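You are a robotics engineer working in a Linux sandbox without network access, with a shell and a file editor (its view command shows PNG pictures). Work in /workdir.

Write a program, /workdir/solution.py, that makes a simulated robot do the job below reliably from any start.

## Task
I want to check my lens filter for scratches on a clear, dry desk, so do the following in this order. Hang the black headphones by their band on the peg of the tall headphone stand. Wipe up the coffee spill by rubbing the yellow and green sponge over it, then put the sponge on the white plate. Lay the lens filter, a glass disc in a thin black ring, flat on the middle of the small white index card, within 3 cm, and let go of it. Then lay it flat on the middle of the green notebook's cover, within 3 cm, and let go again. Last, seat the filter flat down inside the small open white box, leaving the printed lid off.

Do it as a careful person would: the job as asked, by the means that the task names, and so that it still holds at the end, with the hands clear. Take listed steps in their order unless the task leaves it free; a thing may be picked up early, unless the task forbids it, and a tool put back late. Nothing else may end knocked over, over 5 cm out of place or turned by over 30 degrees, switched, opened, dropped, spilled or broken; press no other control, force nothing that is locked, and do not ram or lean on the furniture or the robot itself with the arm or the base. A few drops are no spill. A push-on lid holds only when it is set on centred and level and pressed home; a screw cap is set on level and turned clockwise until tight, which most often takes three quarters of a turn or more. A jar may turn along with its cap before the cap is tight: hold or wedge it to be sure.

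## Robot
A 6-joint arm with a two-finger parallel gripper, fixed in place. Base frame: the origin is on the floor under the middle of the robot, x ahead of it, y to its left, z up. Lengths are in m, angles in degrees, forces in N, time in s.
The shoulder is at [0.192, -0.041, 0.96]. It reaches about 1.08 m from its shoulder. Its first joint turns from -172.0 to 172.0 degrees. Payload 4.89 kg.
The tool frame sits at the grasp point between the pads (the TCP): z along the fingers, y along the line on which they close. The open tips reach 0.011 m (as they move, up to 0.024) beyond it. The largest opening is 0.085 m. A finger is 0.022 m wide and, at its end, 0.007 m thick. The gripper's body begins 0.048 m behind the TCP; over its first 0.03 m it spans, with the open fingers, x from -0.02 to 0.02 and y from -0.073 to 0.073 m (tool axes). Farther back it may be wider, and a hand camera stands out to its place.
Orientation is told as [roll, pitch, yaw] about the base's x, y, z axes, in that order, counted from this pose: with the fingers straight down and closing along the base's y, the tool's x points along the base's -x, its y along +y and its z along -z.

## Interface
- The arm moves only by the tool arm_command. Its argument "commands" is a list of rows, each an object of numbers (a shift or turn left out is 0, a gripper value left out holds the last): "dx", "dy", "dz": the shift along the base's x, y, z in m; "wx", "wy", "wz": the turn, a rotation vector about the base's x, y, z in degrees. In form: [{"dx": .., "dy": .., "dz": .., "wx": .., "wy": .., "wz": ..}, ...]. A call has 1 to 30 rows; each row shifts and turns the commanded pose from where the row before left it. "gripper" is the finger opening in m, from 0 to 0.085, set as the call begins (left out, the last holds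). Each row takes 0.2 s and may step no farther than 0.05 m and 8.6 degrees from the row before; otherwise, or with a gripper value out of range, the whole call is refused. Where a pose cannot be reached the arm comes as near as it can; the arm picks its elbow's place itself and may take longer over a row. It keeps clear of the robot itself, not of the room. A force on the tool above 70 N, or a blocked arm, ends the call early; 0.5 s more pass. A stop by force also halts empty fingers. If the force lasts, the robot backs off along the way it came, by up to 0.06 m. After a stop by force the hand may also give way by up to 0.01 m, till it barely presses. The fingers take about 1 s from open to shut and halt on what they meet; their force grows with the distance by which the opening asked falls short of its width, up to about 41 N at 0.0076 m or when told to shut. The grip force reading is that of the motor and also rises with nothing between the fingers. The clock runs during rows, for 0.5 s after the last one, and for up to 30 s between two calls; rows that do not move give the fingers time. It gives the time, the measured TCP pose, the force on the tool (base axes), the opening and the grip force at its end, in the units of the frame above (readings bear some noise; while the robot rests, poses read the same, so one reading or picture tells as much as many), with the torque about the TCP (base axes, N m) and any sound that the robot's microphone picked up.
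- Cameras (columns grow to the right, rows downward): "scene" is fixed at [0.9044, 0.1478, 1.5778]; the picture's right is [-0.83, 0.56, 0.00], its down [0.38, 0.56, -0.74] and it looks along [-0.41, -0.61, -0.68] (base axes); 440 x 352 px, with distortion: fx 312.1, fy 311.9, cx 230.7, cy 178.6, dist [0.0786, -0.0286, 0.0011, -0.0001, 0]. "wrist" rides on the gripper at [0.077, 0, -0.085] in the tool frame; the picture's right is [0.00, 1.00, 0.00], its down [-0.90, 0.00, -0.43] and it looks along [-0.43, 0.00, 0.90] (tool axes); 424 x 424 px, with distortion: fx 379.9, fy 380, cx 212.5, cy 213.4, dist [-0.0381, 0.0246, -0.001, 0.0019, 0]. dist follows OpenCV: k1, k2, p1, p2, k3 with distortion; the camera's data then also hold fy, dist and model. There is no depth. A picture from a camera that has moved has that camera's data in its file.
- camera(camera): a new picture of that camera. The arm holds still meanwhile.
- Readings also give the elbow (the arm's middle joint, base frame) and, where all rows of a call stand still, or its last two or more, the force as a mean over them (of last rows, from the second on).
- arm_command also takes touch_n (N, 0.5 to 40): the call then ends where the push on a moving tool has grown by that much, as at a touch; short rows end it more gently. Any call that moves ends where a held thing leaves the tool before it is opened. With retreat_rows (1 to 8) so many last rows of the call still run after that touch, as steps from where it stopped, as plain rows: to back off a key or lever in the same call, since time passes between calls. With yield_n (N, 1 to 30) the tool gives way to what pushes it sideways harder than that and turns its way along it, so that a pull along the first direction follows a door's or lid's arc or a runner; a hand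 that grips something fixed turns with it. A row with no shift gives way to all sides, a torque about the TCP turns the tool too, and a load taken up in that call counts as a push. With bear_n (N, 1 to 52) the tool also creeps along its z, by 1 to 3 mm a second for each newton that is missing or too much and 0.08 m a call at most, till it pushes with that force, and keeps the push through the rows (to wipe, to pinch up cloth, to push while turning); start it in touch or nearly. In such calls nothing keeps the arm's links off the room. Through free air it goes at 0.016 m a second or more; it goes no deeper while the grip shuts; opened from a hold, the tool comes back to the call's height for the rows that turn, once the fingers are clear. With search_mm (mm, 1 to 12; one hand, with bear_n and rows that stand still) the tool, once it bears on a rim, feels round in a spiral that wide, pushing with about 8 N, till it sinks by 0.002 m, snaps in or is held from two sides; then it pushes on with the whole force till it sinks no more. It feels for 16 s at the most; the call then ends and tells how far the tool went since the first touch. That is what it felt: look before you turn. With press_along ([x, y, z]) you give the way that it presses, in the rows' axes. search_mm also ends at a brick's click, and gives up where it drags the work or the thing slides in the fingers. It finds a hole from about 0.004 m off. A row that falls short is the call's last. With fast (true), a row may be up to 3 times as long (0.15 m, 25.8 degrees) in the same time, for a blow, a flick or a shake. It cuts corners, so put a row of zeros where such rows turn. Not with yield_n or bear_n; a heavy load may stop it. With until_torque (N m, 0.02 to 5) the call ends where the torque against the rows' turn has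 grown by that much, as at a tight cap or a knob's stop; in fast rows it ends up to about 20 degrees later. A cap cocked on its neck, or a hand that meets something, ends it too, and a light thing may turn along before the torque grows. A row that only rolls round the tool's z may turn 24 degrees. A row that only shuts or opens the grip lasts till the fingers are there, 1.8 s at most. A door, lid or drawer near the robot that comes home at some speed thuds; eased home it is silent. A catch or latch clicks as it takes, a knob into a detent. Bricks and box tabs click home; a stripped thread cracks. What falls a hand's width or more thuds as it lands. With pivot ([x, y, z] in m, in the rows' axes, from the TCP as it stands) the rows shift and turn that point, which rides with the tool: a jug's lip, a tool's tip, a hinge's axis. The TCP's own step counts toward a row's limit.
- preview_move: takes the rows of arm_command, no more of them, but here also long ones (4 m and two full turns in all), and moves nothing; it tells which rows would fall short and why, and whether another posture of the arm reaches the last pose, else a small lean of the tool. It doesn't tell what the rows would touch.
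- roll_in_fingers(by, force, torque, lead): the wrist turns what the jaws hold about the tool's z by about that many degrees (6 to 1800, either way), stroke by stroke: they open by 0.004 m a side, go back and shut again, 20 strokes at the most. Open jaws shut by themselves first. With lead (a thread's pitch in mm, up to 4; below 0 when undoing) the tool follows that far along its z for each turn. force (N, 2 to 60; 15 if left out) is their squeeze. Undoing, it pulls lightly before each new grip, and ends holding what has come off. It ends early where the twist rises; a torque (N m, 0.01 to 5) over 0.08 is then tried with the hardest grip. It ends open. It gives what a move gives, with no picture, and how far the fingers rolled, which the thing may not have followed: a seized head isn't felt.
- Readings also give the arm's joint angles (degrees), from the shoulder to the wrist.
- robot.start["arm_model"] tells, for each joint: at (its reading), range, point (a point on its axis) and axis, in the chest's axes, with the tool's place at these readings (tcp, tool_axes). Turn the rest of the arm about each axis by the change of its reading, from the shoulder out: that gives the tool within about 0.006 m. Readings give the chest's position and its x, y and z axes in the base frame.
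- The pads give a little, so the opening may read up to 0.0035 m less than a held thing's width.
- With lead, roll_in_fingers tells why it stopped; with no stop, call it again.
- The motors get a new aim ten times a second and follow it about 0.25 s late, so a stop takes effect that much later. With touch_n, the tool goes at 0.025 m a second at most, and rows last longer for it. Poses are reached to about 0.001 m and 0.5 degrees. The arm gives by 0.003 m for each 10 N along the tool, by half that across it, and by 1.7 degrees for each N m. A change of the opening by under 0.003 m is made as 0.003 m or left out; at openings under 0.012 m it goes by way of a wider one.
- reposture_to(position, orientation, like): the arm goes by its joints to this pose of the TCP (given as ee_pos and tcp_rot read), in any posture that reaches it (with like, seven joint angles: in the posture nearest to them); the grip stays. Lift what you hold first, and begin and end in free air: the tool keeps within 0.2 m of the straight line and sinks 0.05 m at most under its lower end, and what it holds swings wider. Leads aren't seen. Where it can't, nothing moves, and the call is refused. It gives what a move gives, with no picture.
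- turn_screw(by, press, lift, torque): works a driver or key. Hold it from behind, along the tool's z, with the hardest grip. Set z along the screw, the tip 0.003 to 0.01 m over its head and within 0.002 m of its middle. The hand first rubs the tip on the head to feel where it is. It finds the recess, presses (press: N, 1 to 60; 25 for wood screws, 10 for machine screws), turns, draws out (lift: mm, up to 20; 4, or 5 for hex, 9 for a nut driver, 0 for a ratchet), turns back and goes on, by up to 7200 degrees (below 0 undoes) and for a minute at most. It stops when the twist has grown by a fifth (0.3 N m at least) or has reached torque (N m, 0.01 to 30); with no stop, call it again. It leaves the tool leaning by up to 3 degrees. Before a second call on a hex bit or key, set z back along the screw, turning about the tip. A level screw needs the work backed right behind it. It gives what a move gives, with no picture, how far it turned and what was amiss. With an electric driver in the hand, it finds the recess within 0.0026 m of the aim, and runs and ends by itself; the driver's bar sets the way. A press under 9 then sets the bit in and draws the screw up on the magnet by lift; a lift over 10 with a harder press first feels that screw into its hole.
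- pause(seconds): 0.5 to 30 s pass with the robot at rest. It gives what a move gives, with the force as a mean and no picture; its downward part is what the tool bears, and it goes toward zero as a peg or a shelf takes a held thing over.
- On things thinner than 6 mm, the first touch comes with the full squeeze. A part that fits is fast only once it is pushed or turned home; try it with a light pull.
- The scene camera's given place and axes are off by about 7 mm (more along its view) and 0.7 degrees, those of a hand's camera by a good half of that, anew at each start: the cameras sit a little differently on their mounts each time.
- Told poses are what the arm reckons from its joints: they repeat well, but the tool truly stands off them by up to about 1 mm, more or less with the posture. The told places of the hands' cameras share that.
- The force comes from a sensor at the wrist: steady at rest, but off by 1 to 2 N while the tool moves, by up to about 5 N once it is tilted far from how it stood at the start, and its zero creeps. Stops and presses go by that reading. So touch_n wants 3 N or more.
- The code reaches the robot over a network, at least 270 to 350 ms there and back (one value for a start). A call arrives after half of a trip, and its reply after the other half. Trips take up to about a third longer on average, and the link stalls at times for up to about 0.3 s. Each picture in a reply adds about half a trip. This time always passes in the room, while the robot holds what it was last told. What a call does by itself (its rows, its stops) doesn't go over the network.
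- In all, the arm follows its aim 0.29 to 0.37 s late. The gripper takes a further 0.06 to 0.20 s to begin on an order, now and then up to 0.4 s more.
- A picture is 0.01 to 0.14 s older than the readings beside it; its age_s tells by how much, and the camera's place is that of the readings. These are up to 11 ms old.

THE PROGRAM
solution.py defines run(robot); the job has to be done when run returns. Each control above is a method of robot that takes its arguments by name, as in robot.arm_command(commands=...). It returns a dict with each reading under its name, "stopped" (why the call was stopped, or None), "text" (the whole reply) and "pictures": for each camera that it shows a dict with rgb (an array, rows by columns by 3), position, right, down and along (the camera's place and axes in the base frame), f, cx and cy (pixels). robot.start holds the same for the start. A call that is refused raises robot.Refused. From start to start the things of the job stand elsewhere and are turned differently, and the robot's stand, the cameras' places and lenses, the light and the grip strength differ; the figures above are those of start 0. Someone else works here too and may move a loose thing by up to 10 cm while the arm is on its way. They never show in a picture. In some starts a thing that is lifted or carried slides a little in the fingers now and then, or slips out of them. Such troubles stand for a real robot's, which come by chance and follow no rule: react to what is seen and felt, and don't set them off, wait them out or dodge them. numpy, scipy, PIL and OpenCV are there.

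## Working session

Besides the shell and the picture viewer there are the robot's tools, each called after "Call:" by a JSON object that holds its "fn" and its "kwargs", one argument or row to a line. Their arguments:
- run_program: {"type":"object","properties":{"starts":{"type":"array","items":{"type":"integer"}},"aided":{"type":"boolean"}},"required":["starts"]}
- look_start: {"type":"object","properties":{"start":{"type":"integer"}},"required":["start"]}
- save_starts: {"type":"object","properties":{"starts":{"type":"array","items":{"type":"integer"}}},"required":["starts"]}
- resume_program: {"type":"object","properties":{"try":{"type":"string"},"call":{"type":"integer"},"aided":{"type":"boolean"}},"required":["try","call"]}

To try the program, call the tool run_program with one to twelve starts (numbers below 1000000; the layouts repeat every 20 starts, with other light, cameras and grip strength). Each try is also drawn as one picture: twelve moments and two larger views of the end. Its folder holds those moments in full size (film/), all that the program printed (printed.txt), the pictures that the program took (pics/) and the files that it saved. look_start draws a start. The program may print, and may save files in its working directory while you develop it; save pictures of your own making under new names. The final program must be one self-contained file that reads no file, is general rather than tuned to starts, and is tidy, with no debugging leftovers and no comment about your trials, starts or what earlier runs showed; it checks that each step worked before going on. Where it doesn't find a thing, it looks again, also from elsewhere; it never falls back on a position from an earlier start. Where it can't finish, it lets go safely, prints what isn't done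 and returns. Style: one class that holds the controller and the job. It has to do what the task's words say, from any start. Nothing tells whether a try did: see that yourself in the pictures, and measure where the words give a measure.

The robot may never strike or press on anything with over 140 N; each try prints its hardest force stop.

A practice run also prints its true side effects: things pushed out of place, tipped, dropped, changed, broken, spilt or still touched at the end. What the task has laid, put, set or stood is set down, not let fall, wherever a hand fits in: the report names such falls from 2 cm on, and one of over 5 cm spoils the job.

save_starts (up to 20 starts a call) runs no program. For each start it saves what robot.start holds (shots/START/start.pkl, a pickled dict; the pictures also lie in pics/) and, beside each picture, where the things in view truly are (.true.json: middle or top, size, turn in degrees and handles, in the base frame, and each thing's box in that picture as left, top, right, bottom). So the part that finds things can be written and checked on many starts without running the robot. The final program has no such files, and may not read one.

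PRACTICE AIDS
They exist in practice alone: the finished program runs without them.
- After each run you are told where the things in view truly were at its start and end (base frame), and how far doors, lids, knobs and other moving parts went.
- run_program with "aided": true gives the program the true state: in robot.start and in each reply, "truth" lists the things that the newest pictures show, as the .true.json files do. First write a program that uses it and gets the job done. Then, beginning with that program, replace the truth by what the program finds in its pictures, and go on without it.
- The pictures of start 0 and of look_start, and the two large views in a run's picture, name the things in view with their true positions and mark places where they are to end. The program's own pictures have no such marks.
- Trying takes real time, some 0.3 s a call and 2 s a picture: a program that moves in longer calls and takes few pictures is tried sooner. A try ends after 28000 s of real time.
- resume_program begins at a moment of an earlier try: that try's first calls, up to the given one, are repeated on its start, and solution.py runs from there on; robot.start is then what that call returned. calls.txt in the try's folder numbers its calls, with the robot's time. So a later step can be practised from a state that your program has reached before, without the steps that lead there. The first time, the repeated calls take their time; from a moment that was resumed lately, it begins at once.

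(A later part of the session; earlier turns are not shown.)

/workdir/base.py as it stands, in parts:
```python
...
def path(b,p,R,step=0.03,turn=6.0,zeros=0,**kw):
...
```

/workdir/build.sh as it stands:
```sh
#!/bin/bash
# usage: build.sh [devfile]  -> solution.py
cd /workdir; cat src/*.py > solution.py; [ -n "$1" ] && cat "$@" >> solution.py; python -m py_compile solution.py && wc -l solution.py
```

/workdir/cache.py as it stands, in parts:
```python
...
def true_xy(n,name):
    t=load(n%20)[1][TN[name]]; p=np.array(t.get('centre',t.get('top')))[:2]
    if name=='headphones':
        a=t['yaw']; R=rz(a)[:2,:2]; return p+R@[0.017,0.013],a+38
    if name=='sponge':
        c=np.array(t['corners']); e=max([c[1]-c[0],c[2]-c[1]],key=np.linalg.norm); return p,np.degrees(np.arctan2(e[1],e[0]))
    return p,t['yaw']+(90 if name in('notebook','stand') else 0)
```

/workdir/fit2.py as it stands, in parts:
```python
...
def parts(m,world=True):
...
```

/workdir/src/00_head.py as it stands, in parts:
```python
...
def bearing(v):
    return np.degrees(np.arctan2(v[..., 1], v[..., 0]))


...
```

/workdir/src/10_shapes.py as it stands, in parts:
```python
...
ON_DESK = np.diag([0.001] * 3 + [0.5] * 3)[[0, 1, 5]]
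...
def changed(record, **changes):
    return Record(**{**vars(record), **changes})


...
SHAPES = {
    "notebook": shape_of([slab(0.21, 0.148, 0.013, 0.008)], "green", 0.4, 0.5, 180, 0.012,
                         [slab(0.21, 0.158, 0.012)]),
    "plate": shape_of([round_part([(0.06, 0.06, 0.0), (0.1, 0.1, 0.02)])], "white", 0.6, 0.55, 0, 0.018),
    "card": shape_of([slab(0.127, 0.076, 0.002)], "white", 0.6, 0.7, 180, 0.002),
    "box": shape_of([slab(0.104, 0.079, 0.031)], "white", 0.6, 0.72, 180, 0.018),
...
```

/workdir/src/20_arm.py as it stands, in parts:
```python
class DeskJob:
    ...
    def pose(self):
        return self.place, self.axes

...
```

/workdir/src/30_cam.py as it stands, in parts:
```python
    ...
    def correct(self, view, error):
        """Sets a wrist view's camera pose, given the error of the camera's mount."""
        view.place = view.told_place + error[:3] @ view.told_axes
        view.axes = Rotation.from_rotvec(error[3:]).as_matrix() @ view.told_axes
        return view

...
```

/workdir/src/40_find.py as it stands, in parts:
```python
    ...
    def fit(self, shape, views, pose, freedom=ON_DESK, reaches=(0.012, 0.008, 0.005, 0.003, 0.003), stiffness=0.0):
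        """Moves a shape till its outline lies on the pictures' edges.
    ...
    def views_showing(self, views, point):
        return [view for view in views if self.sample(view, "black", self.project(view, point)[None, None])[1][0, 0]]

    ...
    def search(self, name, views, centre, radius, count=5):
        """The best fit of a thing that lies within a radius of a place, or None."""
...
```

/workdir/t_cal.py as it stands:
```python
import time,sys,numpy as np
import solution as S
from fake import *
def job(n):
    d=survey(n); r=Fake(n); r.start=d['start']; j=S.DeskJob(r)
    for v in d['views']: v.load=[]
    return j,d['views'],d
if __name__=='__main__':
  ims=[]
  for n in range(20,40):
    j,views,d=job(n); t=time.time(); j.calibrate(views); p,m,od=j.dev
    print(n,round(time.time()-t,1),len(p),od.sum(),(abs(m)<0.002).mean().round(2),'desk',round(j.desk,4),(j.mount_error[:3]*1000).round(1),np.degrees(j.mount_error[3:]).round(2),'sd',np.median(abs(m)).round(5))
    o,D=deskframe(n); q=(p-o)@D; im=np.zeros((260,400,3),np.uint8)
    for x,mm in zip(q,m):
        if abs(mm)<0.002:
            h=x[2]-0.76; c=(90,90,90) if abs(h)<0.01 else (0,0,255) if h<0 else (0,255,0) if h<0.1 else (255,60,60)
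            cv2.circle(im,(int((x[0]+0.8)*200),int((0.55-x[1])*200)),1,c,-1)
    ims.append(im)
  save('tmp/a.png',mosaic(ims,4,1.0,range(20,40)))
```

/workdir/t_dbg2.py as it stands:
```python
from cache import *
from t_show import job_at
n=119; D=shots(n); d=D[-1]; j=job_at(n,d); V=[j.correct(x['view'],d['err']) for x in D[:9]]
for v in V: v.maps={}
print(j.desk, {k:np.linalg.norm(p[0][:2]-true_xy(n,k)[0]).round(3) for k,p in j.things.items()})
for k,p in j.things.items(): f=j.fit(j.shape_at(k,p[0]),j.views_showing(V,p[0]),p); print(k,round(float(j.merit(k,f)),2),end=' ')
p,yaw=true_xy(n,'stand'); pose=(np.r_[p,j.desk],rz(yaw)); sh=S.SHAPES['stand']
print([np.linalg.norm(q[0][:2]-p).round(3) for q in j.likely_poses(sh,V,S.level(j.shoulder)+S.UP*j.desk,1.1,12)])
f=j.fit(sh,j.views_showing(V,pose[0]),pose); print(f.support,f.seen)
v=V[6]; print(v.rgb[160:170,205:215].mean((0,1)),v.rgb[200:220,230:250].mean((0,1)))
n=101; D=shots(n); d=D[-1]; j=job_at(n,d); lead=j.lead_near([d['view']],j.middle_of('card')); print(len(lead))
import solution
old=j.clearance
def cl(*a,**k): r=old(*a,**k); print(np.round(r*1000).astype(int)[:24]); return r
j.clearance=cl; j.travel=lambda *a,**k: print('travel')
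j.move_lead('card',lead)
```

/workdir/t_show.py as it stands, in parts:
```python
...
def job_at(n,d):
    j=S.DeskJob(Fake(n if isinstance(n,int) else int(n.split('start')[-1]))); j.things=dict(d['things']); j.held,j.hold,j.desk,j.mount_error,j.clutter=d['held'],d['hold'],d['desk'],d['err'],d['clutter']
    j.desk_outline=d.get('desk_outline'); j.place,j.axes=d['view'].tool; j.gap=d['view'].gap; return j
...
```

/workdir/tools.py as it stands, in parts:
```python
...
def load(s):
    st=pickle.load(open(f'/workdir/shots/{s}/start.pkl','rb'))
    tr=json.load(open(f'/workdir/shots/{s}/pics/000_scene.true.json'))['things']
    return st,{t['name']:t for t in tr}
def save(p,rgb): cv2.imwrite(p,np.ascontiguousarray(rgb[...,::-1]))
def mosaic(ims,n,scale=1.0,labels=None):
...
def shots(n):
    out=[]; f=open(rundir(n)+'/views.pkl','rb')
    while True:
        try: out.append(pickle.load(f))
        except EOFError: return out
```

```bash
cd /workdir; cat src/70_wipe.py src/80_filter.py src/90_job.py
```

```text
    # ------------------------------------------------------------------ sponge

    def find_spill(self, views):
        """The places that the coffee covers: the brownest broad patch on the desk."""
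        places = self.lattice(level(self.shoulder) + UP * self.desk, 1.05, 0.004)
        brown, shown = self.bare_desk_map(views, "brown", places)
        inside = inside_by(self.desk_outline, places)
        excess = (brown - np.median(brown[shown & (inside > 0)])) * shown
        broad = cv2.blur(excess, (17, 17)) * (inside > 0)
        peak = np.unravel_index(broad.argmax(), broad.shape)
        if broad[peak] < 0.3:
            return None
        wet = cv2.morphologyEx(np.uint8(cv2.blur(excess, (3, 3)) > 0.5 * broad[peak]), cv2.MORPH_OPEN, disc(5))
        labels = cv2.connectedComponents(wet * (np.linalg.norm(places - places[peak], axis=-1) < 0.14).astype(np.uint8))[1]
        return places[labels == np.bincount(labels[labels > 0]).argmax()]

    def coffee_left(self, spill):
        """The places in and about the spill that still look wet."""
        places = self.lattice(spill.mean(axis=0), 0.16, 0.002)
        near = distances(places, spill, 0.02) < 0.012
        views, unseen = [], near
        while len(views) < 4 and unseen.sum() > 0.04 * near.sum():
            view = self.look_at(places[unseen].mean(axis=0), 0.4, views, slant=12.0, above_centre=20.0)
            if view is None:
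                break
            views.append(view)
            brown, shown = self.bare_desk_map(views, "brown", places)
            unseen = near & ~shown
        if unseen.sum() > 0.3 * near.sum():
            raise RuntimeError("the wiped place cannot be seen")
        excess = cv2.blur((brown - np.median(brown[shown])) * shown, (3, 3))
        return places[cv2.morphologyEx(np.uint8(near & (excess > 0.28)), cv2.MORPH_OPEN, disc(3)) > 0]

    def pose_on_plate(self, grasp):
        """The best tool pose for setting the sponge on the plate with this grasp, and its cost."""
        yaw, side, off = grid(np.arange(0, 360, 15), np.arange(0, 360, 60), [0.0, 0.012])
        middle = self.things["plate"][0] + UP * SURFACES["plate"][2]
        poses = compose((middle + heading(side) * off[:, None], turn(yaw[:, None] * UP)), grasp)
        room = np.min([self.clearance(*pose, gap=SPONGE_OPENING, skip=["plate", "sponge"])
                       for pose in (poses, raised(poses, 0.05), backed(poses, 0.1))], axis=0)
        costs = 40 * off + 60 * np.maximum(0.045 - room, 0) + np.abs(self.posture(*poses).joints[:, 5]) / 600
        costs[room < 0.018] = np.inf
        return picked(poses, costs.argmin()), costs.min()

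    def plan_sponge_grasp(self):
        """A grasp across the sponge's width, leaning along its length if the plate cannot be reached else."""
        side, lean = grid([0, 180], np.arange(-30, 31, 10))
        own = UP * (0.024 + 0.00016 * np.abs(lean))[:, None], self.leaning(heading(side), lean)
        poses = compose(self.things["sponge"], own)
        room = np.min([self.clearance(*pose, gap=SPONGE_OPENING, skip=["sponge"])
                       for pose in (poses, backed(poses, 0.12))], axis=0)
        costs = ((lean / 25) ** 2 + 50 * np.maximum(0.02 - room, 0) + np.abs(self.posture(*poses).joints[:, 5]) / 400
                 + [self.pose_on_plate(picked(own, i))[1] for i in range(len(lean))])
        costs[room < 0.001] = np.inf
        return Record(own=picked(own, costs.argmin()), hover=0.12) if np.isfinite(costs.min()) else None

    def take_sponge(self):
        for _ in range(5):
            if self.held:
                return
            grasp = self.line_up("sponge", self.plan_sponge_grasp)
            if grasp is None:
                raise RuntimeError("the sponge lies where the hand cannot take it")
            self.take("sponge", grasp, SPONGE_OPENING, 0.04, (0.0403, 0.05), 0.04)
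        if not self.held:
            raise RuntimeError("the sponge would not stay in the hand")

    def room_for_sponge(self, wet, places, cell):
        """The sponge's best turn for the wet places, where its middle may then go, and what it leaves out."""
        blocked = distances(places + 0.015 * UP, np.vstack([self.clutter, self.shoulder]), 0.03) < 0.018
        for name, pose in self.things.items():
            if name != "sponge":
                blocked |= inside_by(placed(pose, SHAPES[name].skin), places) > -0.004
        spots = tuple(np.int32(np.round((wet - places[0, 0]) / cell))[:, [1, 0]].T)
        ways = []
        for yaw in np.arange(0.0, 360.0, 10.0):
            square = self.lattice(0 * UP, 0.056, cell) @ turn(UP * yaw)
            footprint = np.uint8(np.all(np.abs(square[..., :2]) < SPONGE_SIZE / 2, axis=-1))
            allowed = cv2.dilate(np.uint8(blocked), footprint) == 0
            rounded = cv2.morphologyEx(footprint, cv2.MORPH_OPEN, disc(13))
            missed = (cv2.dilate(np.uint8(allowed), rounded)[spots] == 0) & ~blocked[spots]
            nearest = places[allowed][cKDTree(places[allowed]).query(thinned(wet, 0.012))[1]]
            poses = compose((nearest, np.tile(turn(UP * yaw), (len(nearest), 1, 1))), inverse(self.hold))
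            room = self.clearance(*poses, skip=["notebook", "plate", "card"]).min()
            swing = self.posture(*poses).joints[:, 5].mean() - self.posture(*self.pose).joints[5]
            if room > 0.008:
                ways.append(Record(cost=60 * missed.mean() + 30 * max(0.03 - room, 0) + abs(swing) / 500,
                                   axes=turn(UP * yaw), allowed=allowed, nearest=nearest, missed=wet[missed]))
        if not ways:
            raise RuntimeError("the sponge cannot be brought to the spill")
        return min(ways, key=lambda way: way.cost)

    def plan_wiping(self, wet, cell=0.002):
        """Tool poses along loops, outward and in again, over the wet places; and the places left out."""
        places = self.lattice(wet.mean(axis=0), 0.24, cell)
        room = self.room_for_sponge(wet, places, cell)
        region = room.allowed & (inside_by(grown(room.nearest, 0.008), places) > 0)
        count, labels = cv2.connectedComponents(np.uint8(region))
        largest = np.uint8(labels == np.bincount(labels[region], minlength=count).argmax())
        depth = cv2.distanceTransform(largest, cv2.DIST_L2, 5) * cell
        way = []
        for inset in np.arange(0.0, depth.max(), 0.022):
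            contours = cv2.findContours(np.uint8(depth > inset), cv2.RETR_EXTERNAL, cv2.CHAIN_APPROX_NONE)[0]
            loop = places[tuple(cv2.approxPolyDP(max(contours, key=len), 1.0, True)[:, 0, ::-1].T)]
            first = np.linalg.norm(loop - (way[-1] if way else self.place), axis=1).argmin()
            way += [*loop[first:], *loop[:first + 1]]
        return [compose((place, room.axes), inverse(self.hold)) for place in way[::-1] + way[1:]], room.missed

    def rub(self, poses):
        """Presses the sponge on the desk and moves it through the poses; tells whether it kept its seat."""
        seated = (self.travel(raised(poses[0], 0.04)) and self.lower(0.06) and self.held
                  and abs(self.place[2] - poses[0][0][2]) < 0.015)
        if seated:
            pressing = dict(bear_n=6.0, press_along=[0.0, 0.0, -1.0])
            self.command(np.zeros((3, 6)), **pressing)
            self.follow([(level(place) + UP * self.place[2], axes) for place, axes in poses], 0.012, **pressing)
        self.shift(0.04 * UP, 0.01)
        return seated and self.held

    def wipe_spill(self):
        """Rubs over the spill and a margin round it, then over what was left out or still looks wet."""
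        wet = thinned(grown(self.spill, 0.006), 0.004)
        for attempt in range(7):
            if not self.held:
                self.take_sponge()
                for name in ("plate", "notebook"):
                    self.find(name, 0.4)
            if not self.held:
                continue
            poses, missed = self.plan_wiping(wet)
            if not self.rub(poses):
                self.put_back()
            elif attempt == 0 and len(missed) > 3:
                wet = missed
            else:
                wet = self.coffee_left(self.spill)
                if len(wet) < (10 if attempt < 3 else 50):
                    return
        raise RuntimeError("some coffee is left")

    def lay_sponge(self):
        """Carries the held sponge to the plate, and lets go when the plate's floor bears it."""
        pose, cost = self.pose_on_plate(inverse(self.hold))
        if not np.isfinite(cost):
            self.put_back()
            return False
        if not (self.travel(raised(pose, 0.05)) and self.still_there("plate", self.photograph())):
            return False
        if self.lower(0.07) and self.held:
            self.lay_down(SPONGE_OPENING)
            return True
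        self.shift(0.05 * UP)
        return False

    def put_sponge_on_plate(self):
        for _ in range(6):
            self.find("plate", 0.36)
            self.take_sponge()
            if self.lay_sponge():
                if self.notice("sponge", self.find("plate", 0.36), 0.06) is None:
                    self.find("sponge")
                if np.linalg.norm(level(self.things["sponge"][0] - self.things["plate"][0])) < 0.03:
                    return
        raise RuntimeError("the sponge would not stay on the plate")

    # ------------------------------------------------------------------ lens filter

    def middle_of(self, name):
        return self.things[name][0] + UP * SURFACES[name][2]

    def lead_near(self, views, centre):
        """The places about a centre where the pictures show a long, dark cable."""
        places = self.lattice(centre + 0.002 * UP, 0.11, 0.001)
        dark, shown = self.desk_map(views[-1:], "dark", places)
        ridge = cv2.morphologyEx(np.where(shown, dark, dark.max()), cv2.MORPH_TOPHAT, disc(11))
        shown &= np.linalg.norm(level(places - self.things["filter"][0]), axis=-1) > 0.036
        strokes = cv2.morphologyEx(np.uint8(shown & (ridge > 0.5)), cv2.MORPH_OPEN, disc(3))
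        _, labels, sizes, _ = cv2.connectedComponentsWithStats(strokes)
        return places[(labels > 0) & (np.hypot(sizes[:, 2], sizes[:, 3]) > 60)[labels]]

    def move_lead(self, name, lead):
        """Pinches the lead where it crosses a thing's middle, and lays it aside."""
        middle = self.middle_of(name)
        near = lead[np.linalg.norm(lead - lead[np.linalg.norm(lead - middle, axis=1).argmin()], axis=1) < 0.022]
        spot = level(near.mean(axis=0)) + UP * middle[2]
        along = np.linalg.svd(level(near - spot), full_matrices=False)[2][0]
        across = np.cross(UP, along) * np.sign(np.cross(UP, along) @ (middle - self.shoulder))
        facing, side, far, lean = grid([-1, 1], [1, -1], [0.1, 0.085, 0.07, 0.055], [0, 15, 30])
        axes = self.leaning(along * facing[:, None], 0 * lean)
        pinches = spot - self.tip_length(LEAD_OPENING) * axes[..., 2], axes
        tips = spot + across * (side * far - across @ (spot - middle))[:, None] + UP * 0.012
        axes = turn(np.cross(across, UP) * lean[:, None]) @ axes
        ends = tips - self.tip_length(0.0) * axes[..., 2], axes
        room = np.min([self.clearance(*pose, gap=LEAD_OPENING, skip=[name, "card", "notebook"])
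                       for pose in (pinches, ends, raised(ends, 0.02), backed(ends, 0.06))], axis=0)
        costs = ((side < 0) - 20 * far + lean / 60 + 50 * np.maximum(0.025 - room, 0)
                 + np.abs(self.posture(*pinches).joints[:, 5] - self.posture(*self.pose).joints[5]) / 600)
        best = np.where(room > 0.008, costs, np.inf).argmin()
        pinch, end = picked(pinches, best), picked(ends, best)
        if room[best] > 0.008 and self.travel(raised(pinch, 0.04), gripper=LEAD_OPENING) and self.shift(-0.028 * UP):
            if self.lower(0.018):
                self.shift(0.0018 * UP)
                self.grip(0.0)
                self.follow([raised(pinch, 0.025), raised(end, 0.015), end], 0.008, 3.0, touch_n=6)
                self.grip(0.018)
            self.shift(-0.06 * self.axes[:, 2])

    def free_place_on(self, name):
        """A place for the filter near a thing's middle, and the lead near it, which is moved if in the way."""
        side, off = grid(np.arange(0, 360, 30), [0.0, 0.005, 0.01, 0.015, 0.02])
        for allowed in (0.006, 0.011, 0.011, 0.021):
            lead = self.lead_near(self.find(name, 0.3), self.middle_of(name))
            if name == "box" or not len(lead):
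                return 0 * UP, lead
            offsets = heading(side) * off[:, None]
            free = distances(level(self.middle_of(name) + offsets), level(lead), 0.045)
            usable = (free > 0.036) & (off < allowed)
            if usable.any():
                return offsets[np.where(usable, off - 0.6 * free, np.inf).argmin()], lead
            self.put_back()
            self.move_lead(name, lead)
        raise RuntimeError(f"the headphones' lead lies across the {name}")

    def finger_costs(self, poses, rest, lead):
        """How ill the open fingers fit at these tool poses, round a filter that rests at that place."""
        base = self.surface_under(rest)
        room = np.min([self.clearance(*pose, gap=FILTER_OPENING, skip=["filter", base])
                       for pose in (poses, backed(poses, 0.11))], axis=0)
        closing = poses[1][..., 1]
        tips = np.stack([rest + closing * out + np.cross(closing, UP) * side
                         for out in (-0.043, -0.032, 0.032, 0.043) for side in (-0.011, 0.0, 0.011)], axis=1)
        costs = 60 * np.maximum(0.015 - room, 0) + np.abs(self.posture(*poses).joints[:, 5] - self.posture(*self.pose).joints[5]) / 400
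        if len(lead):
            costs += 400 * (0.012 - distances(level(tips), level(lead), 0.012).min(axis=1))
        if base:
            spare = np.min(SURFACES[base][:2] - np.abs(within(self.things[base], tips)[..., :2]), axis=(1, 2))
            costs += 500 * np.maximum(0.006 - spare, 0)
        if base == "box":
            costs += 100 * (closing @ self.things["box"][1][:, 1]) ** 2
        return np.where(room > 0.001, costs, np.inf)

    def plan_filter_grasp(self, lead):
        """The fingers' tips on either side of the filter, on the surface that it lies on."""
        yaw, lean = grid(np.arange(0, 360, 5), [0, -10, 10, -20, 20])
        axes = self.leaning(heading(yaw), lean)
        tips = UP * 0.011 * np.abs(np.sin(np.radians(lean)))[:, None]
        own = tips - self.tip_length(FILTER_OPENING) * axes[..., 2], axes
        costs = self.finger_costs(compose(self.things["filter"], own), self.things["filter"][0], lead) + np.abs(lean) / 8
        return Record(own=picked(own, costs.argmin()), hover=0.11) if np.isfinite(costs.min()) else None

    def take_filter(self):
        """Feels for the surface beside the filter, grips its ring just above that, and lifts it."""
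        views = self.find("filter", 0.28)
        base = self.surface_under(self.things["filter"][0])
        if base and self.notice(base, views) is None:
            self.find(base)
        self.things["filter"] = self.at_rest("filter", self.things["filter"])
        lead = self.lead_near(views, self.things["filter"][0])
        grasp = self.line_up("filter", lambda: self.plan_filter_grasp(lead))
        if grasp is None:
            raise RuntimeError("the filter lies where the hand cannot take it")
        goal = compose(self.things["filter"], grasp.own)
        self.grip(FILTER_OPENING)
        if self.follow([backed(goal, 0.055)]) and self.follow([raised(goal, 0.012)], 0.01, touch_n=5):
            if self.lower(0.02) and self.place[2] < goal[0][2] + 0.0035:
                self.things["filter"] = raised(self.things["filter"], self.place[2] - goal[0][2])
                self.shift(0.0052 * UP)
                if self.close_on("filter", 0.055, (0.0563, 0.063)):
                    self.shift(0.045 * UP, 0.008)
        if not self.held:
            self.grip(FILTER_OPENING)
            self.follow([backed(goal, grasp.hover)], 0.015)
        return bool(self.held)

    def pose_for_filter(self, place, lead):
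        """The best tool pose for laying the held filter at a place, or None."""
        yaw = bearing(self.things["box"][1][:, 0]) + np.arange(0.0, 360.0, 2.0)
        poses = compose((place, turn(yaw[:, None] * UP)), inverse(self.hold))
        costs = self.finger_costs(poses, place, lead)
        return picked(poses, costs.argmin()) if np.isfinite(costs.min()) else None

    def lay_filter(self, name, offset, lead):
        """Carries the held filter low over the desk, and lets go when the thing bears it."""
        pose = self.pose_for_filter(self.middle_of(name) + offset, lead)
        if not pose or not self.travel(raised(pose, 0.05), skip=["notebook", "card"]):
            return False
        view = self.photograph()
        if not self.still_there(name, view):
            return False
        self.centre_hold(view)
        pose = self.pose_for_filter(self.middle_of(name) + offset, lead)
        if pose and self.follow([raised(pose, 0.045)], 0.01):
            if self.lower(0.055) and self.held and self.place[2] < pose[0][2] + 0.014:
                self.lay_down(0.067 if name == "box" else FILTER_OPENING)
                return True
        self.shift(0.04 * UP, 0.008)
        return False

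    def centre_hold(self, view):
        """Corrects the hold for a filter that has slid along the pads."""
        bare = changed(view, load=[], maps={})
        fit = self.fit(SHAPES["filter"], [bare], compose(self.pose, self.hold), ON_DESK[:2], stiffness=1.0)
        if fit.support > 0.6:
            self.hold = compose(inverse(self.pose), fit.pose)

    def move_filter(self, name):
        for _ in range(7):
            offset, lead = self.free_place_on(name)
            if (self.held or self.take_filter()) and self.lay_filter(name, offset, lead):
                if self.notice("filter", self.find(name, 0.3), 0.06) is None:
                    self.find("filter", 0.28)
                if np.linalg.norm(level(self.things["filter"][0] - self.things[name][0])) < 0.024:
                    return
        raise RuntimeError(f"the filter would not stay at the middle of the {name}")

    # ------------------------------------------------------------------ the job

    def look_around(self):
        self.leave_mast()
        views = self.take_stock()
        self.spill = self.find_spill(views)
        if self.spill is None:
            self.spill = self.find_spill(views + self.survey(8.0))
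        if self.spill is None:
            raise RuntimeError("no spill was seen")

    def clear_off(self):
        """Sets down what is held and lifts the hand clear of everything."""
        self.put_back()
        if self.held:
            self.lower(self.place[2] - self.desk)
            self.lay_down(OPEN)
        any(self.travel(raised(self.pose, rise)) for rise in (0.15, 0.1, 0.05))

    def work(self):
        steps = [("look over the desk", self.look_around),
                 ("hang up the headphones", self.hang_headphones),
                 ("wipe up the spill", self.wipe_spill),
                 ("put the sponge on the plate", self.put_sponge_on_plate),
                 ("lay the filter on the card", lambda: self.move_filter("card")),
                 ("lay the filter on the notebook", lambda: self.move_filter("notebook")),
                 ("seat the filter in the box", lambda: self.move_filter("box"))]
        for done, (_, step) in enumerate(steps):
            try:
                step()
            except Exception as trouble:
                print(f"Not done: {', '.join(name for name, _ in steps[done:])} ({trouble}).")
                self.clear_off()
                return
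        print("All steps are done.")


def run(robot):
    DeskJob(robot).work()
```

```bash
cd /workdir; cat dev.py; cat tools.py; cat t_show.py; cat audit.py; cat cache.py; cat ed.py; ls runs
```

```text
# ---- practice-only hooks
import pickle as _pk, resource as _res, traceback as _tb, sys as _sys
_log = open('log.txt', 'w'); _views = open('views.pkl', 'wb'); _n = [0]; _LIMIT = [1e9]
def _say(*a):
    print(*a, file=_log, flush=True)
def _who():
    return '<'.join(f.name for f in _tb.extract_stack()[-3:-8:-1] if f.name not in ('follow', 'shift', '_w', '<listcomp>', 'look_from'))
_photo, _cmd, _notice, _search = DeskJob.photograph, DeskJob.command, DeskJob.notice, DeskJob.search
def _photograph(self):
    v = _photo(self); v.index = _n[0]; _n[0] += 1
    _pk.dump(dict(view=v, who=_who(), things=dict(self.things), held=self.held, hold=self.hold, desk=self.desk, err=self.mount_error,
                  clutter=self.clutter, desk_outline=self.desk_outline, time=self.reply['time'], truth=_truth[0]), _views); _views.flush()
    _say('PIC', v.index, _who()); return v
def _command(self, rows, **o):
    if self.reply['time'] > _LIMIT[0]: raise RuntimeError('dev time limit')
    ok = _cmd(self, rows, **o); r = self.reply
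    _say('%.1f' % r['time'], _who(), len(rows), o or '', 'p', np.round(self.place, 4), 'F', r['contact_force'], 'gap', r['finger_gap'], r['gripper_force'], 'q', np.int32(r['joint angles'])[[0, 1, 3, 4, 5, 6]],
         '' if ok else 'STOP ' + str(r['stopped']), [l for l in r['text'].split('\n') if 'reach' in l or 'sound' in l or 'heard' in l] or '')
    return ok
def _notice2(self, name, *a, **k):
    m = _notice(self, name, *a, **k); _say('  notice', name, None if m is None else round(float(m), 4), np.round(self.things[name][0], 4), round(float(bearing(self.things[name][1][:, 0])))); return m
def _search2(self, name, *a, **k):
    f = _search(self, name, *a, **k); _say('  search', name, f and (round(float(f.support), 2), round(float(f.seen), 2), np.round(f.pose[0], 3))); return f
DeskJob.photograph, DeskJob.command, DeskJob.notice, DeskJob.search = _photograph, _command, _notice2, _search2
_truth = [None]; _init, _fit, _hold = DeskJob.__init__, DeskJob.fit, DeskJob.check_hold
class _Spy:
    def __init__(s, r): s._r = r
    def __getattr__(s, k): return getattr(s._r, k)
    def camera(s, **k):
        o = s._r.camera(**k); _truth[0] = o.get('truth'); return o
def _init2(self, robot): _init(self, _Spy(robot))
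def _fit2(self, *a, **k):
    f = _fit(self, *a, **k); w = _sys._getframe(1).f_code.co_name
    if w not in ('search', '<genexpr>', 'notice'):
        _say('  fit', w + ('' if w != 'still_there' else ' ' * 0),  round(float(f.support), 2), round(float(f.seen), 2), 'shift', np.round(within(a[2], f.pose[0]) * 1000, 1), 'turn', np.round(turn_of(a[2][1].T @ f.pose[1]), 1), _sys._getframe(1).f_locals.get('name', ''), _sys._getframe(2).f_code.co_name)
    return f
DeskJob.__init__, DeskJob.fit = _init2, _fit2
_cl = DeskJob.coffee_left
def _cl2(self, spill):
    w = _cl(self, spill); _say('  coffee_left', len(w), 'of', len(spill) * 4); return w
DeskJob.coffee_left = _cl2
_pw = DeskJob.plan_wiping
def _pw2(self, wet):
    r = _pw(self, wet); _say('  plan_wiping', len(wet), 'missed', len(r[1])); return r
DeskJob.plan_wiping = _pw2
_co = DeskJob.clear_off
def _co2(self): _say('TRACE', _tb.format_exc()); _co(self)
DeskJob.clear_off = _co2
import pickle, json, numpy as np, cv2
def load(s):
    st=pickle.load(open(f'/workdir/shots/{s}/start.pkl','rb'))
    tr=json.load(open(f'/workdir/shots/{s}/pics/000_scene.true.json'))['things']
    return st,{t['name']:t for t in tr}
def save(p,rgb): cv2.imwrite(p,np.ascontiguousarray(rgb[...,::-1]))
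def mosaic(ims,n,scale=1.0,labels=None):
    out=[]
    for i,im in enumerate(ims):
        im=cv2.resize(im,None,fx=scale,fy=scale,interpolation=cv2.INTER_CUBIC if scale>1 else cv2.INTER_AREA)
        im=np.ascontiguousarray(im)
        if labels is not None: cv2.putText(im,str(labels[i]),(4,18),0,0.6,(255,255,0),2)
        out.append(im)
    H=max(i.shape[0] for i in out);W=max(i.shape[1] for i in out)
    m=np.zeros((H*((len(out)+n-1)//n),W*n,3),np.uint8)
    for i,im in enumerate(out):
        m[H*(i//n):H*(i//n)+im.shape[0],W*(i%n):W*(i%n)+im.shape[1]]=im
    return m
from scipy.spatial.transform import Rotation as Rot
def rz(a): return Rot.from_euler('z',a,degrees=True).as_matrix()
def Kd(p): return np.array([[p['f'],0,p['cx']],[0,p.get('fy',p['f']),p['cy']],[0,0,1.]]),np.array(p['dist'],float)
def camR(p): return np.array([p['right'],p['down'],p['along']],float)
def rays(p,uv):
    K,d=Kd(p); n=cv2.undistortPoints(np.array(uv,float).reshape(-1,1,2),K,d).reshape(-1,2)
    r=np.c_[n,np.ones(len(n))]@camR(p); return r/np.linalg.norm(r,axis=1)[:,None]
def proj(p,X):
    X=np.asarray(X,float); c=(X-np.array(p['position']))@camR(p).T; K,d=Kd(p)
    z=np.maximum(c[...,2],1e-3); x=np.clip(c[...,0]/z,-1.3,1.3); y=np.clip(c[...,1]/z,-1.3,1.3); r2=x*x+y*y
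    k=1+d[0]*r2+d[1]*r2*r2+d[4]*r2**3
    return np.stack([K[0,0]*(x*k+2*d[2]*x*y+d[3]*(r2+2*x*x))+K[0,2],K[1,1]*(y*k+d[2]*(r2+2*y*y)+2*d[3]*x*y)+K[1,2]],-1)
def tri(obs):
    A=np.zeros((3,3));b=np.zeros(3)
    for o,r in obs:
        M=np.eye(3)-np.outer(r,r);A+=M;b+=M@o
    X=np.linalg.solve(A,b); return X,[float(np.round(np.linalg.norm(np.cross(X-o,r)),4)) for o,r in obs]
def deskframe(s):
    S=load(s%20)[1]['headphone stand']; return np.r_[S.get('top',S.get('centre'))[:2],0],rz(S['yaw'])
def todesk(p,s):
    o,D=deskframe(s); q=dict(p); q['position']=D.T@(np.array(p['position'])-o)
    for k in('right','down','along'): q[k]=D.T@np.array(p[k])
    return q
def ortho(p,x0,x1,y0,y1,z,res):
    xs=np.arange(x0,x1,res);ys=np.arange(y1,y0,-res);X,Y=np.meshgrid(xs,ys)
    uv=proj(p,np.stack([X,Y,np.full_like(X,z)],-1)).astype(np.float32)
    return cv2.remap(p['rgb'],uv[...,0],uv[...,1],cv2.INTER_CUBIC)
import glob
def survey(n):
    f=sorted(glob.glob(f'/workdir/runs/*_start{n}/survey.pkl'))[-1]
    return pickle.load(open(f,'rb'))
def rundir(n): return sorted(glob.glob(f'/workdir/runs/*_start{n}'),key=lambda d:int(d.split('/')[-1].split('_')[0]))[-1] if isinstance(n,int) else n
def shots(n):
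    out=[]; f=open(rundir(n)+'/views.pkl','rb')
    while True:
        try: out.append(pickle.load(f))
        except EOFError: return out
import sys; from tools import *; import solution as S
from fake import Fake
def job_at(n,d):
    j=S.DeskJob(Fake(n if isinstance(n,int) else int(n.split('start')[-1]))); j.things=dict(d['things']); j.held,j.hold,j.desk,j.mount_error,j.clutter=d['held'],d['hold'],d['desk'],d['err'],d['clutter']
    j.desk_outline=d.get('desk_outline'); j.place,j.axes=d['view'].tool; j.gap=d['view'].gap; return j
def overlay(j,v,names=None):
    im=v.rgb.copy()
    for name,pose in j.things.items():
        if name==j.held: pose=S.compose(v.tool,j.hold)
        if names and name not in names: continue
        P,_=j.outline(v,[S.placed(pose,p) for p in S.SHAPES[name].parts])
        for x in j.project(v,P)[::2]: cv2.circle(im,(int(round(x[0])),int(round(x[1]))),1,(255,0,255),-1)
    return im
if __name__=='__main__':
    ims=[];L=[]; plain='-p' in sys.argv; A=[a for a in sys.argv[1:] if a[0]!='-']
    for a in A:
        n,idx=a.split(':'); n=int(n) if n.isdigit() else '/workdir/runs/'+n; D=shots(n)
        for i in idx.split(','):
            for k in (range(int(i.split('..')[0]),int(i.split('..')[1])+1) if '..' in i else [int(i)]):
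                d=D[k]; j=job_at(n,d); ims.append(d['view'].rgb if plain else overlay(j,d['view'])); L.append(f'{str(n)[-4:]}:{k%len(D)}')
    cols=4 if len(ims)<=12 else 5
    save('tmp/a.png',mosaic(ims,cols,0.8 if cols==4 else 0.64,L))
import sys,re,glob,collections; from tools import *
def audit(dr):
    n=int(dr.split('start')[-1]); L=open(dr+'/log.txt').read().split('\n'); out=[]
    cnt=collections.Counter(); 
    for l in L:
        t=l.split(' ')[0]
        if l.startswith('TRACE') or 'Error' in l: out.append(l[:150])
        if 'STOP' in l and not re.match(r'\S+ lower<',l): out.append(f"{t} {l.split(' ')[1][:40]} STOP"+l.split('STOP')[1][:70])
        if re.match(r'\S+ lower<',l) and 'force on the tool' not in l: out.append(f"{t} {l.split(' ')[1][:40]} no touch"+l.split('STOP')[-1][-70:])
        if re.search("sound|heard",l): out.append(t+' '+l[l.rindex('['):][:90])
        m=re.match(r'  notice (\w+) (\S+)',l)
        if m and (m[2]=='None' or float(m[2])>0.008): out.append(f'notice {m[1]} {m[2]}')
        if 'coffee_left' in l and ' of ' in l: cnt['left '+l.split()[1]]+=1
        if '  plan_wiping' in l: cnt['wipe']+=1
        if 'grip<close_on' in l: cnt['grip '+('filter' if 'take_filter' in l else 'sponge' if 'sponge' in l else 'cup' if 'move_head' in l else 'band')]+=1
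        if re.search('grip<move_lead.*0.0}',l): cnt['lead']+=1
        m=re.match(r'  fit (\w+) (\S+) (\S+)',l)
        if m and float(m[2])<dict(check_hold=.8,face_peg=.7,hang_on_peg=.45,still_there=.75,centre_hold=.8).get(m[1],0): out.append('weak'+l[5:])
    tr=[]; seen=set()
    for d in shots(dr):
        if not d['truth'] or d['held'] or 'find<move_filter' not in d['who']: continue
        T={t['name']:t for t in d['truth']}; f=T.get('lens filter')
        if not f: continue
        for nm,z in(('index card',.765),('notebook',.776),('lens box',.767)):
            if nm in T and nm not in seen:
                c=T[nm].get('centre',T[nm].get('top')); e=np.hypot(f['centre'][0]-c[0],f['centre'][1]-c[1])
                if e<.05: seen.add(nm); tr.append(f"{nm.split()[-1][:4]} {e*1000:.0f}mm dz{(f['centre'][2]-z)*1000:.0f}"+(f" tilt{f['tilt']}" if f.get('tilt') else ''))
    print(n,dict(cnt),tr); 
    for o in out: print('     ',o)
for dr in sorted(glob.glob(f'/workdir/runs/{sys.argv[1]}_start*')): audit(dr)
import pickle,sys
from t_cal import *
def cached(n):
    import os
    f=f'/workdir/tmp/cal{n}.pkl'
    j,views,d=job(n)
    if not os.path.exists(f):
        j.calibrate(views); pickle.dump((j.mount_error,j.desk,j.clutter),open(f,'wb'))
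    j.mount_error,j.desk,j.clutter=pickle.load(open(f,'rb'))
    for v in views: j.correct(v,j.mount_error); v.maps.clear()
    return j,views,d
TN={'notebook':'notebook','sponge':'sponge','plate':'side plate','card':'index card','box':'lens box','stand':'headphone stand','headphones':'headphones','filter':'lens filter'}
def true_xy(n,name):
    t=load(n%20)[1][TN[name]]; p=np.array(t.get('centre',t.get('top')))[:2]
    if name=='headphones':
        a=t['yaw']; R=rz(a)[:2,:2]; return p+R@[0.017,0.013],a+38
    if name=='sponge':
        c=np.array(t['corners']); e=max([c[1]-c[0],c[2]-c[1]],key=np.linalg.norm); return p,np.degrees(np.arctan2(e[1],e[0]))
    return p,t['yaw']+(90 if name in('notebook','stand') else 0)
import glob
def sub(a,b,cnt=1):
    fs=[f for f in sorted(glob.glob('/workdir/src/*.py')) if a in open(f).read()]
    assert len(fs)==1,(len(fs),a[:80])
    s=open(fs[0]).read(); assert cnt is None or s.count(a)==cnt,(s.count(a),a[:80]); open(fs[0],'w').write(s.replace(a,b))
def method(name,new):
    """replace a whole method (with its decorator kept) by new text"""
    import re
    fs=[f for f in sorted(glob.glob('/workdir/src/*.py')) if f'    def {name}(' in open(f).read()]; assert len(fs)==1,(name,fs)
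    s=open(fs[0]).read(); i=s.index(f'\n    def {name}(')+1
    m=re.search(r'\n\n(    def |    @|    # ---|\ndef )',s[i:]); k=i+m.start()+1 if m else len(s)
    open(fs[0],'w').write(s[:i]+new.strip('\n')+'\n'+s[k:] if new.strip() else s[:i]+s[k+1:])
002_start0
003_start10
004_start10
005_start10
006_start20
006_start21
006_start22
006_start23
006_start24
006_start25
006_start26
006_start27
006_start28
006_start29
007_start30
007_start31
007_start32
007_start33
007_start34
007_start35
007_start36
007_start37
007_start38
007_start39
008_start23
009_start23
010_start35
010_start37
010_start38
010_start43
010_start49
010_start50
011_start50
012_start0
012_start10
012_start18
012_start9
013_start0
013_start1
013_start10
013_start14
013_start15
013_start16
013_start18
013_start2
013_start3
013_start7
013_start8
013_start9
014_start1
014_start10
014_start2
014_start7
015_start100
015_start103
015_start104
015_start105
015_start106
015_start107
015_start108
015_start109
015_start111
015_start112
017_start101
017_start102
017_start110
017_start113
017_start114
017_start115
017_start116
017_start117
017_start118
017_start119
017_start123
017_start124
```

```bash
cd /workdir; ./build.sh; python t_dbg2.py 2>&1 | tail -30; python t_show.py -p 119:0..11
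```

```text
1518 solution.py
0.761315669501778 {'notebook': np.float64(0.003), 'plate': np.float64(0.001), 'card': np.float64(0.002), 'box': np.float64(0.001), 'sponge': np.float64(0.002), 'headphones': np.float64(0.004), 'filter': np.float64(0.001)}
notebook 1.76 plate 1.82 card 1.43 box 1.37 sponge 1.36 headphones 1.6 filter 1.31 [np.float64(0.0), np.float64(0.46), np.float64(0.619), np.float64(0.659), np.float64(0.437), np.float64(0.577), np.float64(0.277), np.float64(0.678), np.float64(0.04), np.float64(0.04), np.float64(0.509), np.float64(0.64)]
0.58697104 1.0
[75.17 35.09 22.86] [200.29    86.7925  52.2725]
558
[22 22 22 22 22 22 22 22 22 22 22 22 22 22 22 22 22 22 22 22 22 22 22 22]
[-34 -15  -7 -36  -8  -6 -26   1   3 -13   2   3  -6  -8  -7  -8  -8  -8
  -7  -7  -6  -6  -2  -9]
[-34 -19 -11 -36  -8  -3 -26 -10   9 -13   1  21   4   5   3   5   1  -4
   4  -1  -6   4  -1  -6]
[-34  -7   9 -36  -9  23 -26   2  38 -13  16  52  44  41  35  44  39  31
  44  37  28  44  37  26]
```

View /workdir/tmp/a.png

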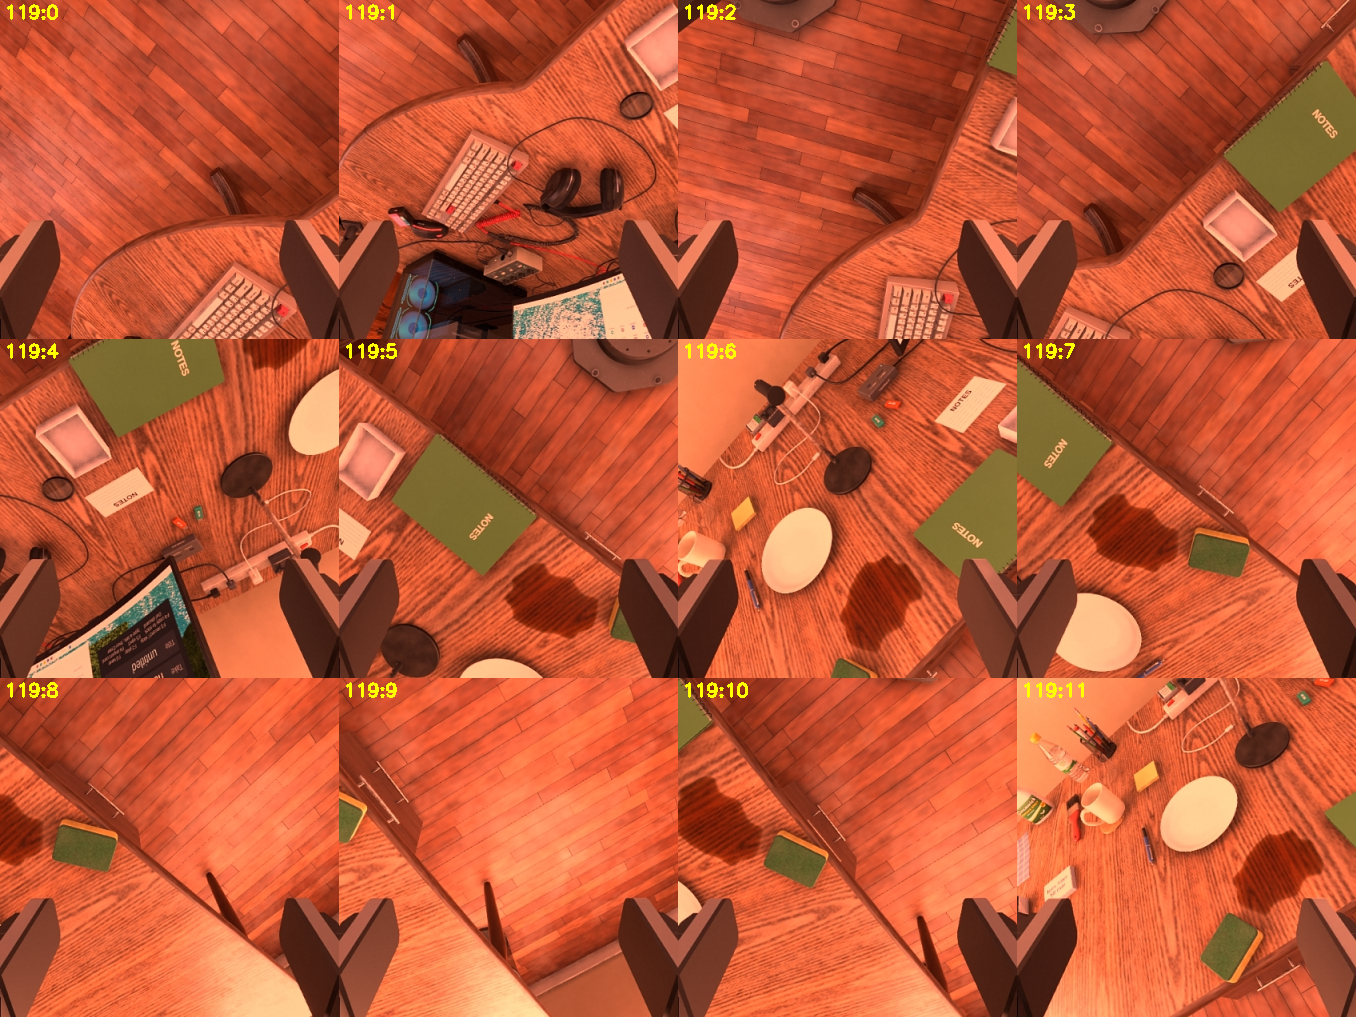

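```bash
cd /workdir; cat > t_stand.py <<'E'
import sys
from cache import *
from t_show import job_at
ns=[int(a) for a in sys.argv[1:]]
for n in ns:
    D=shots(n); K=[d for d in D if 'take_stock' in d['who'] or 'survey' in d['who']]
    d=D[min(len(K),len(D)-1)]; j=job_at(n,d); V=[j.correct(x['view'],d['err']) for x in K]
    for v in V: v.maps={}
    p,yaw=true_xy(n,'stand'); pose=(np.r_[p,j.desk],rz(yaw)); sh=S.SHAPES['stand']
    out=[]
    for W in (V[:9],V[-4:]):
        show=j.views_showing(W,pose[0])
        foot=j.fit(S.changed(sh,parts=sh.parts[:1]),show,pose)
        pegs=[j.fit(S.changed(sh,parts=sh.parts[1:]),W,(foot.pose[0],rz(yaw+a)),S.ON_DESK[2:],reaches=(0.01,0.004,0.003)) for a in range(-80,81,20)]
        f=j.search('stand',W,pose[0],0.14,2); full=j.fit(sh,show,pose)
        out.append(f"n{len(show)} foot {foot.support:.2f} full {full.support:.2f} pegs "+' '.join(f"{q.support:.2f}/{(S.bearing(q.pose[1][:,0])-yaw+180)%360-180:.0f}" for q in sorted(pegs,key=lambda q:-q.support)[:4])+" search "+(f"{f.support:.2f} {(S.bearing(f.pose[1][:,0])-yaw+180)%360-180:.0f}" if f else 'None'))
    print(n,len(K),' | '.join(out), 'rel yaw %.0f'%((yaw-S.bearing(pose[0]-j.shoulder)+180)%360-180))
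E
python t_stand.py 119 100 101 102 103 104 105 106 107 108 109 110 111 112 113 114 115 116 117 118 123 124
```

```text
119 27 n3 foot 0.58 full 0.59 pegs 0.49/-1 0.13/17 0.10/-16 0.02/40 search None | n2 foot 0.58 full 0.60 pegs 0.49/-1 0.17/17 0.12/-18 0.08/-40 search 0.60 0 rel yaw 0
100 13 n2 foot 0.94 full 0.92 pegs 0.81/-1 0.11/-16 0.10/17 0.06/39 search 0.93 -0 | n2 foot 0.92 full 0.84 pegs 0.71/-0 0.26/-12 0.18/13 0.09/-38 search 0.85 0 rel yaw 0
101 13 n2 foot 0.86 full 0.78 pegs 0.60/-1 0.26/-10 0.22/13 0.08/-38 search 0.79 -0 | n2 foot 0.71 full 0.73 pegs 0.72/-0 0.26/-14 0.22/14 0.14/-37 search 0.72 0 rel yaw -10
102 13 n4 foot 0.89 full 0.85 pegs 0.55/-0 0.16/-81 0.16/20 0.15/-16 search 0.85 0 | n2 foot 0.91 full 0.79 pegs 0.72/-1 0.30/-14 0.29/12 0.13/-38 search 0.81 0 rel yaw 0
103 12 n4 foot 0.94 full 0.90 pegs 0.82/-0 0.19/14 0.18/-13 0.17/82 search 0.91 -0 | n2 foot 0.95 full 0.87 pegs 0.76/-0 0.28/-13 0.19/13 0.17/40 search 0.88 -0 rel yaw 4
104 13 n4 foot 0.76 full 0.73 pegs 0.62/0 0.21/-18 0.15/16 0.11/40 search 0.78 1 | n2 foot 0.75 full 0.69 pegs 0.64/-2 0.26/-14 0.21/13 0.14/-37 search 0.71 -1 rel yaw -4
105 13 n2 foot 0.87 full 0.87 pegs 0.81/-0 0.16/-14 0.14/15 0.03/-38 search 0.87 -0 | n2 foot 0.77 full 0.89 pegs 0.74/0 0.29/-12 0.26/13 0.08/-37 search 0.90 1 rel yaw -6
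106 13 n2 foot 0.93 full 0.82 pegs 0.82/-0 0.21/-14 0.19/17 0.19/43 search 0.85 -0 | n2 foot 0.92 full 0.81 pegs 0.67/0 0.29/12 0.25/-16 0.14/-79 search 0.83 1 rel yaw 0
107 13 n5 foot 0.82 full 0.85 pegs 0.75/-0 0.38/-21 0.21/17 0.20/-39 search 0.85 0 | n2 foot 0.87 full 0.80 pegs 0.81/0 0.23/-13 0.20/14 0.11/39 search 0.78 0 rel yaw -3
108 13 n3 foot 0.80 full 0.86 pegs 0.87/0 0.18/18 0.17/-15 0.15/-82 search 0.85 0 | n2 foot 0.84 full 0.84 pegs 0.84/-0 0.34/-12 0.30/10 0.14/-39 search 0.86 0 rel yaw -10
109 13 n3 foot 0.75 full 0.84 pegs 0.61/-1 0.19/-16 0.17/13 0.16/-40 search 0.85 -0 | n2 foot 0.79 full 0.82 pegs 0.73/-0 0.25/-13 0.16/16 0.11/-39 search 0.84 1 rel yaw -3
110 13 n4 foot 0.82 full 0.86 pegs 0.76/-1 0.32/-18 0.24/16 0.18/-81 search 0.85 -1 | n2 foot 0.86 full 0.74 pegs 0.67/-1 0.32/-14 0.29/10 0.17/-59 search 0.76 -0 rel yaw -8
111 13 n4 foot 0.92 full 0.89 pegs 0.75/0 0.27/-15 0.20/19 0.16/79 search 0.89 0 | n2 foot 0.92 full 0.81 pegs 0.80/-1 0.31/-15 0.21/15 0.19/-38 search 0.83 -0 rel yaw -4
112 13 n3 foot 0.83 full 0.91 pegs 0.75/0 0.24/11 0.16/-13 0.07/41 search 0.90 0 | n2 foot 0.89 full 0.83 pegs 0.71/-1 0.29/-15 0.23/12 0.10/-38 search 0.88 -0 rel yaw 3
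113 13 n4 foot 0.85 full 0.91 pegs 0.88/0 0.19/13 0.16/-16 0.14/-78 search 0.91 0 | n2 foot 0.91 full 0.83 pegs 0.75/-0 0.26/-14 0.24/14 0.12/-79 search 0.85 0 rel yaw -3
114 13 n5 foot 0.86 full 0.84 pegs 0.66/0 0.29/-83 0.21/15 0.17/-16 search 0.86 1 | n2 foot 0.77 full 0.69 pegs 0.71/-0 0.24/-13 0.19/15 0.12/39 search 0.72 1 rel yaw 4
115 13 n4 foot 0.87 full 0.80 pegs 0.62/-0 0.31/-16 0.22/13 0.13/-59 search 0.81 1 | n2 foot 0.87 full 0.75 pegs 0.70/-1 0.32/-15 0.27/9 0.14/-35 search 0.76 -0 rel yaw 1
116 13 n5 foot 0.73 full 0.77 pegs 0.69/-0 0.31/15 0.16/-17 0.14/-83 search 0.76 -0 | n2 foot 0.67 full 0.71 pegs 0.71/-1 0.30/-14 0.24/11 0.15/-39 search 0.71 -0 rel yaw -7
117 13 n4 foot 0.94 full 0.90 pegs 0.73/-0 0.25/-39 0.23/-21 0.17/16 search 0.90 -0 | n2 foot 0.94 full 0.91 pegs 0.77/0 0.30/-15 0.25/12 0.13/41 search 0.91 0 rel yaw 4
118 13 n2 foot 0.90 full 0.89 pegs 0.84/-0 0.15/16 0.13/-17 0.04/-40 search 0.89 -0 | n2 foot 0.87 full 0.89 pegs 0.83/-0 0.25/-14 0.16/14 0.11/-39 search 0.90 0 rel yaw 3
123 13 n5 foot 0.92 full 0.91 pegs 0.70/-0 0.39/-44 0.30/-58 0.20/80 search 0.90 -0 | n2 foot 0.94 full 0.83 pegs 0.78/-0 0.29/-14 0.20/12 0.15/39 search 0.88 -0 rel yaw 4
124 13 n4 foot 0.73 full 0.84 pegs 0.64/-1 0.24/-14 0.17/15 0.09/41 search 0.84 -0 | n2 foot 0.79 full 0.80 pegs 0.82/-1 0.26/-14 0.21/12 0.12/-78 search 0.80 -0 rel yaw -4
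```

```bash
cd /workdir; cat > t_light.py <<'E'
from tools import *
import glob,os
R=[]
for n in sorted(int(os.path.basename(d)) for d in glob.glob('shots/*') if os.path.basename(d).isdigit()):
    st,_=load(n); w=st['pictures']['wrist']['rgb'].astype(float); s=st['pictures']['scene']['rgb'].astype(float)
    m=w[:260].mean((0,1)); g=cv2.cvtColor(np.uint8(w),cv2.COLOR_RGB2GRAY).astype(float)
    lap=np.abs(cv2.Laplacian(g,cv2.CV_64F))[:260].mean()/g[:260].mean()
    R.append((n,*m,np.log(m[0]/m[2]),(w[:260,:,0]>250).mean(),lap,*s.mean((0,1))))
R=np.array(R); np.set_printoptions(precision=2,suppress=True,linewidth=200)
for name,c in(('R/B',4),('bright',2),('sat',5),('sharp',6)):
    o=R[np.argsort(R[:,c])]; print(name,'low',[(int(r[0]),round(r[c],2)) for r in o[:6]],'high',[(int(r[0]),round(r[c],2)) for r in o[-6:]])
D=shots(119); w=D[0]['view'].rgb[:260].mean((0,1)); print('119',w,np.log(w[0]/w[2]))
ims=[load(int(n))[0]['pictures']['scene']['rgb'] for n in R[R[:,0]>=200,0]]
save('tmp/b.png',mosaic(ims,10,0.36,[int(n) for n in R[R[:,0]>=200,0]]))
E
python t_light.py
```

```text
R/B low [(243, np.float64(0.08)), (246, np.float64(0.11)), (103, np.float64(0.12)), (228, np.float64(0.12)), (15, np.float64(0.14)), (7, np.float64(0.16))] high [(271, np.float64(0.42)), (240, np.float64(0.42)), (205, np.float64(0.43)), (18, np.float64(0.43)), (10, np.float64(0.44)), (239, np.float64(0.46))]
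bright low [(238, np.float64(76.31)), (216, np.float64(76.96)), (233, np.float64(78.18)), (268, np.float64(81.78)), (211, np.float64(82.68)), (19, np.float64(82.88))] high [(252, np.float64(116.88)), (10, np.float64(117.56)), (267, np.float64(119.98)), (235, np.float64(120.97)), (277, np.float64(123.46)), (234, np.float64(125.72))]
sat low [(1, np.float64(0.0)), (2, np.float64(0.0)), (3, np.float64(0.0)), (4, np.float64(0.0)), (6, np.float64(0.0)), (5, np.float64(0.0))] high [(215, np.float64(0.02)), (204, np.float64(0.03)), (234, np.float64(0.04)), (267, np.float64(0.05)), (235, np.float64(0.05)), (10, np.float64(0.06))]
sharp low [(279, np.float64(0.04)), (219, np.float64(0.04)), (277, np.float64(0.04)), (237, np.float64(0.04)), (248, np.float64(0.04)), (267, np.float64(0.05))] high [(276, np.float64(0.11)), (275, np.float64(0.11)), (249, np.float64(0.12)), (202, np.float64(0.12)), (262, np.float64(0.13)), (103, np.float64(0.17))]
119 [193.82  77.57  50.04] 1.354092699153298
```

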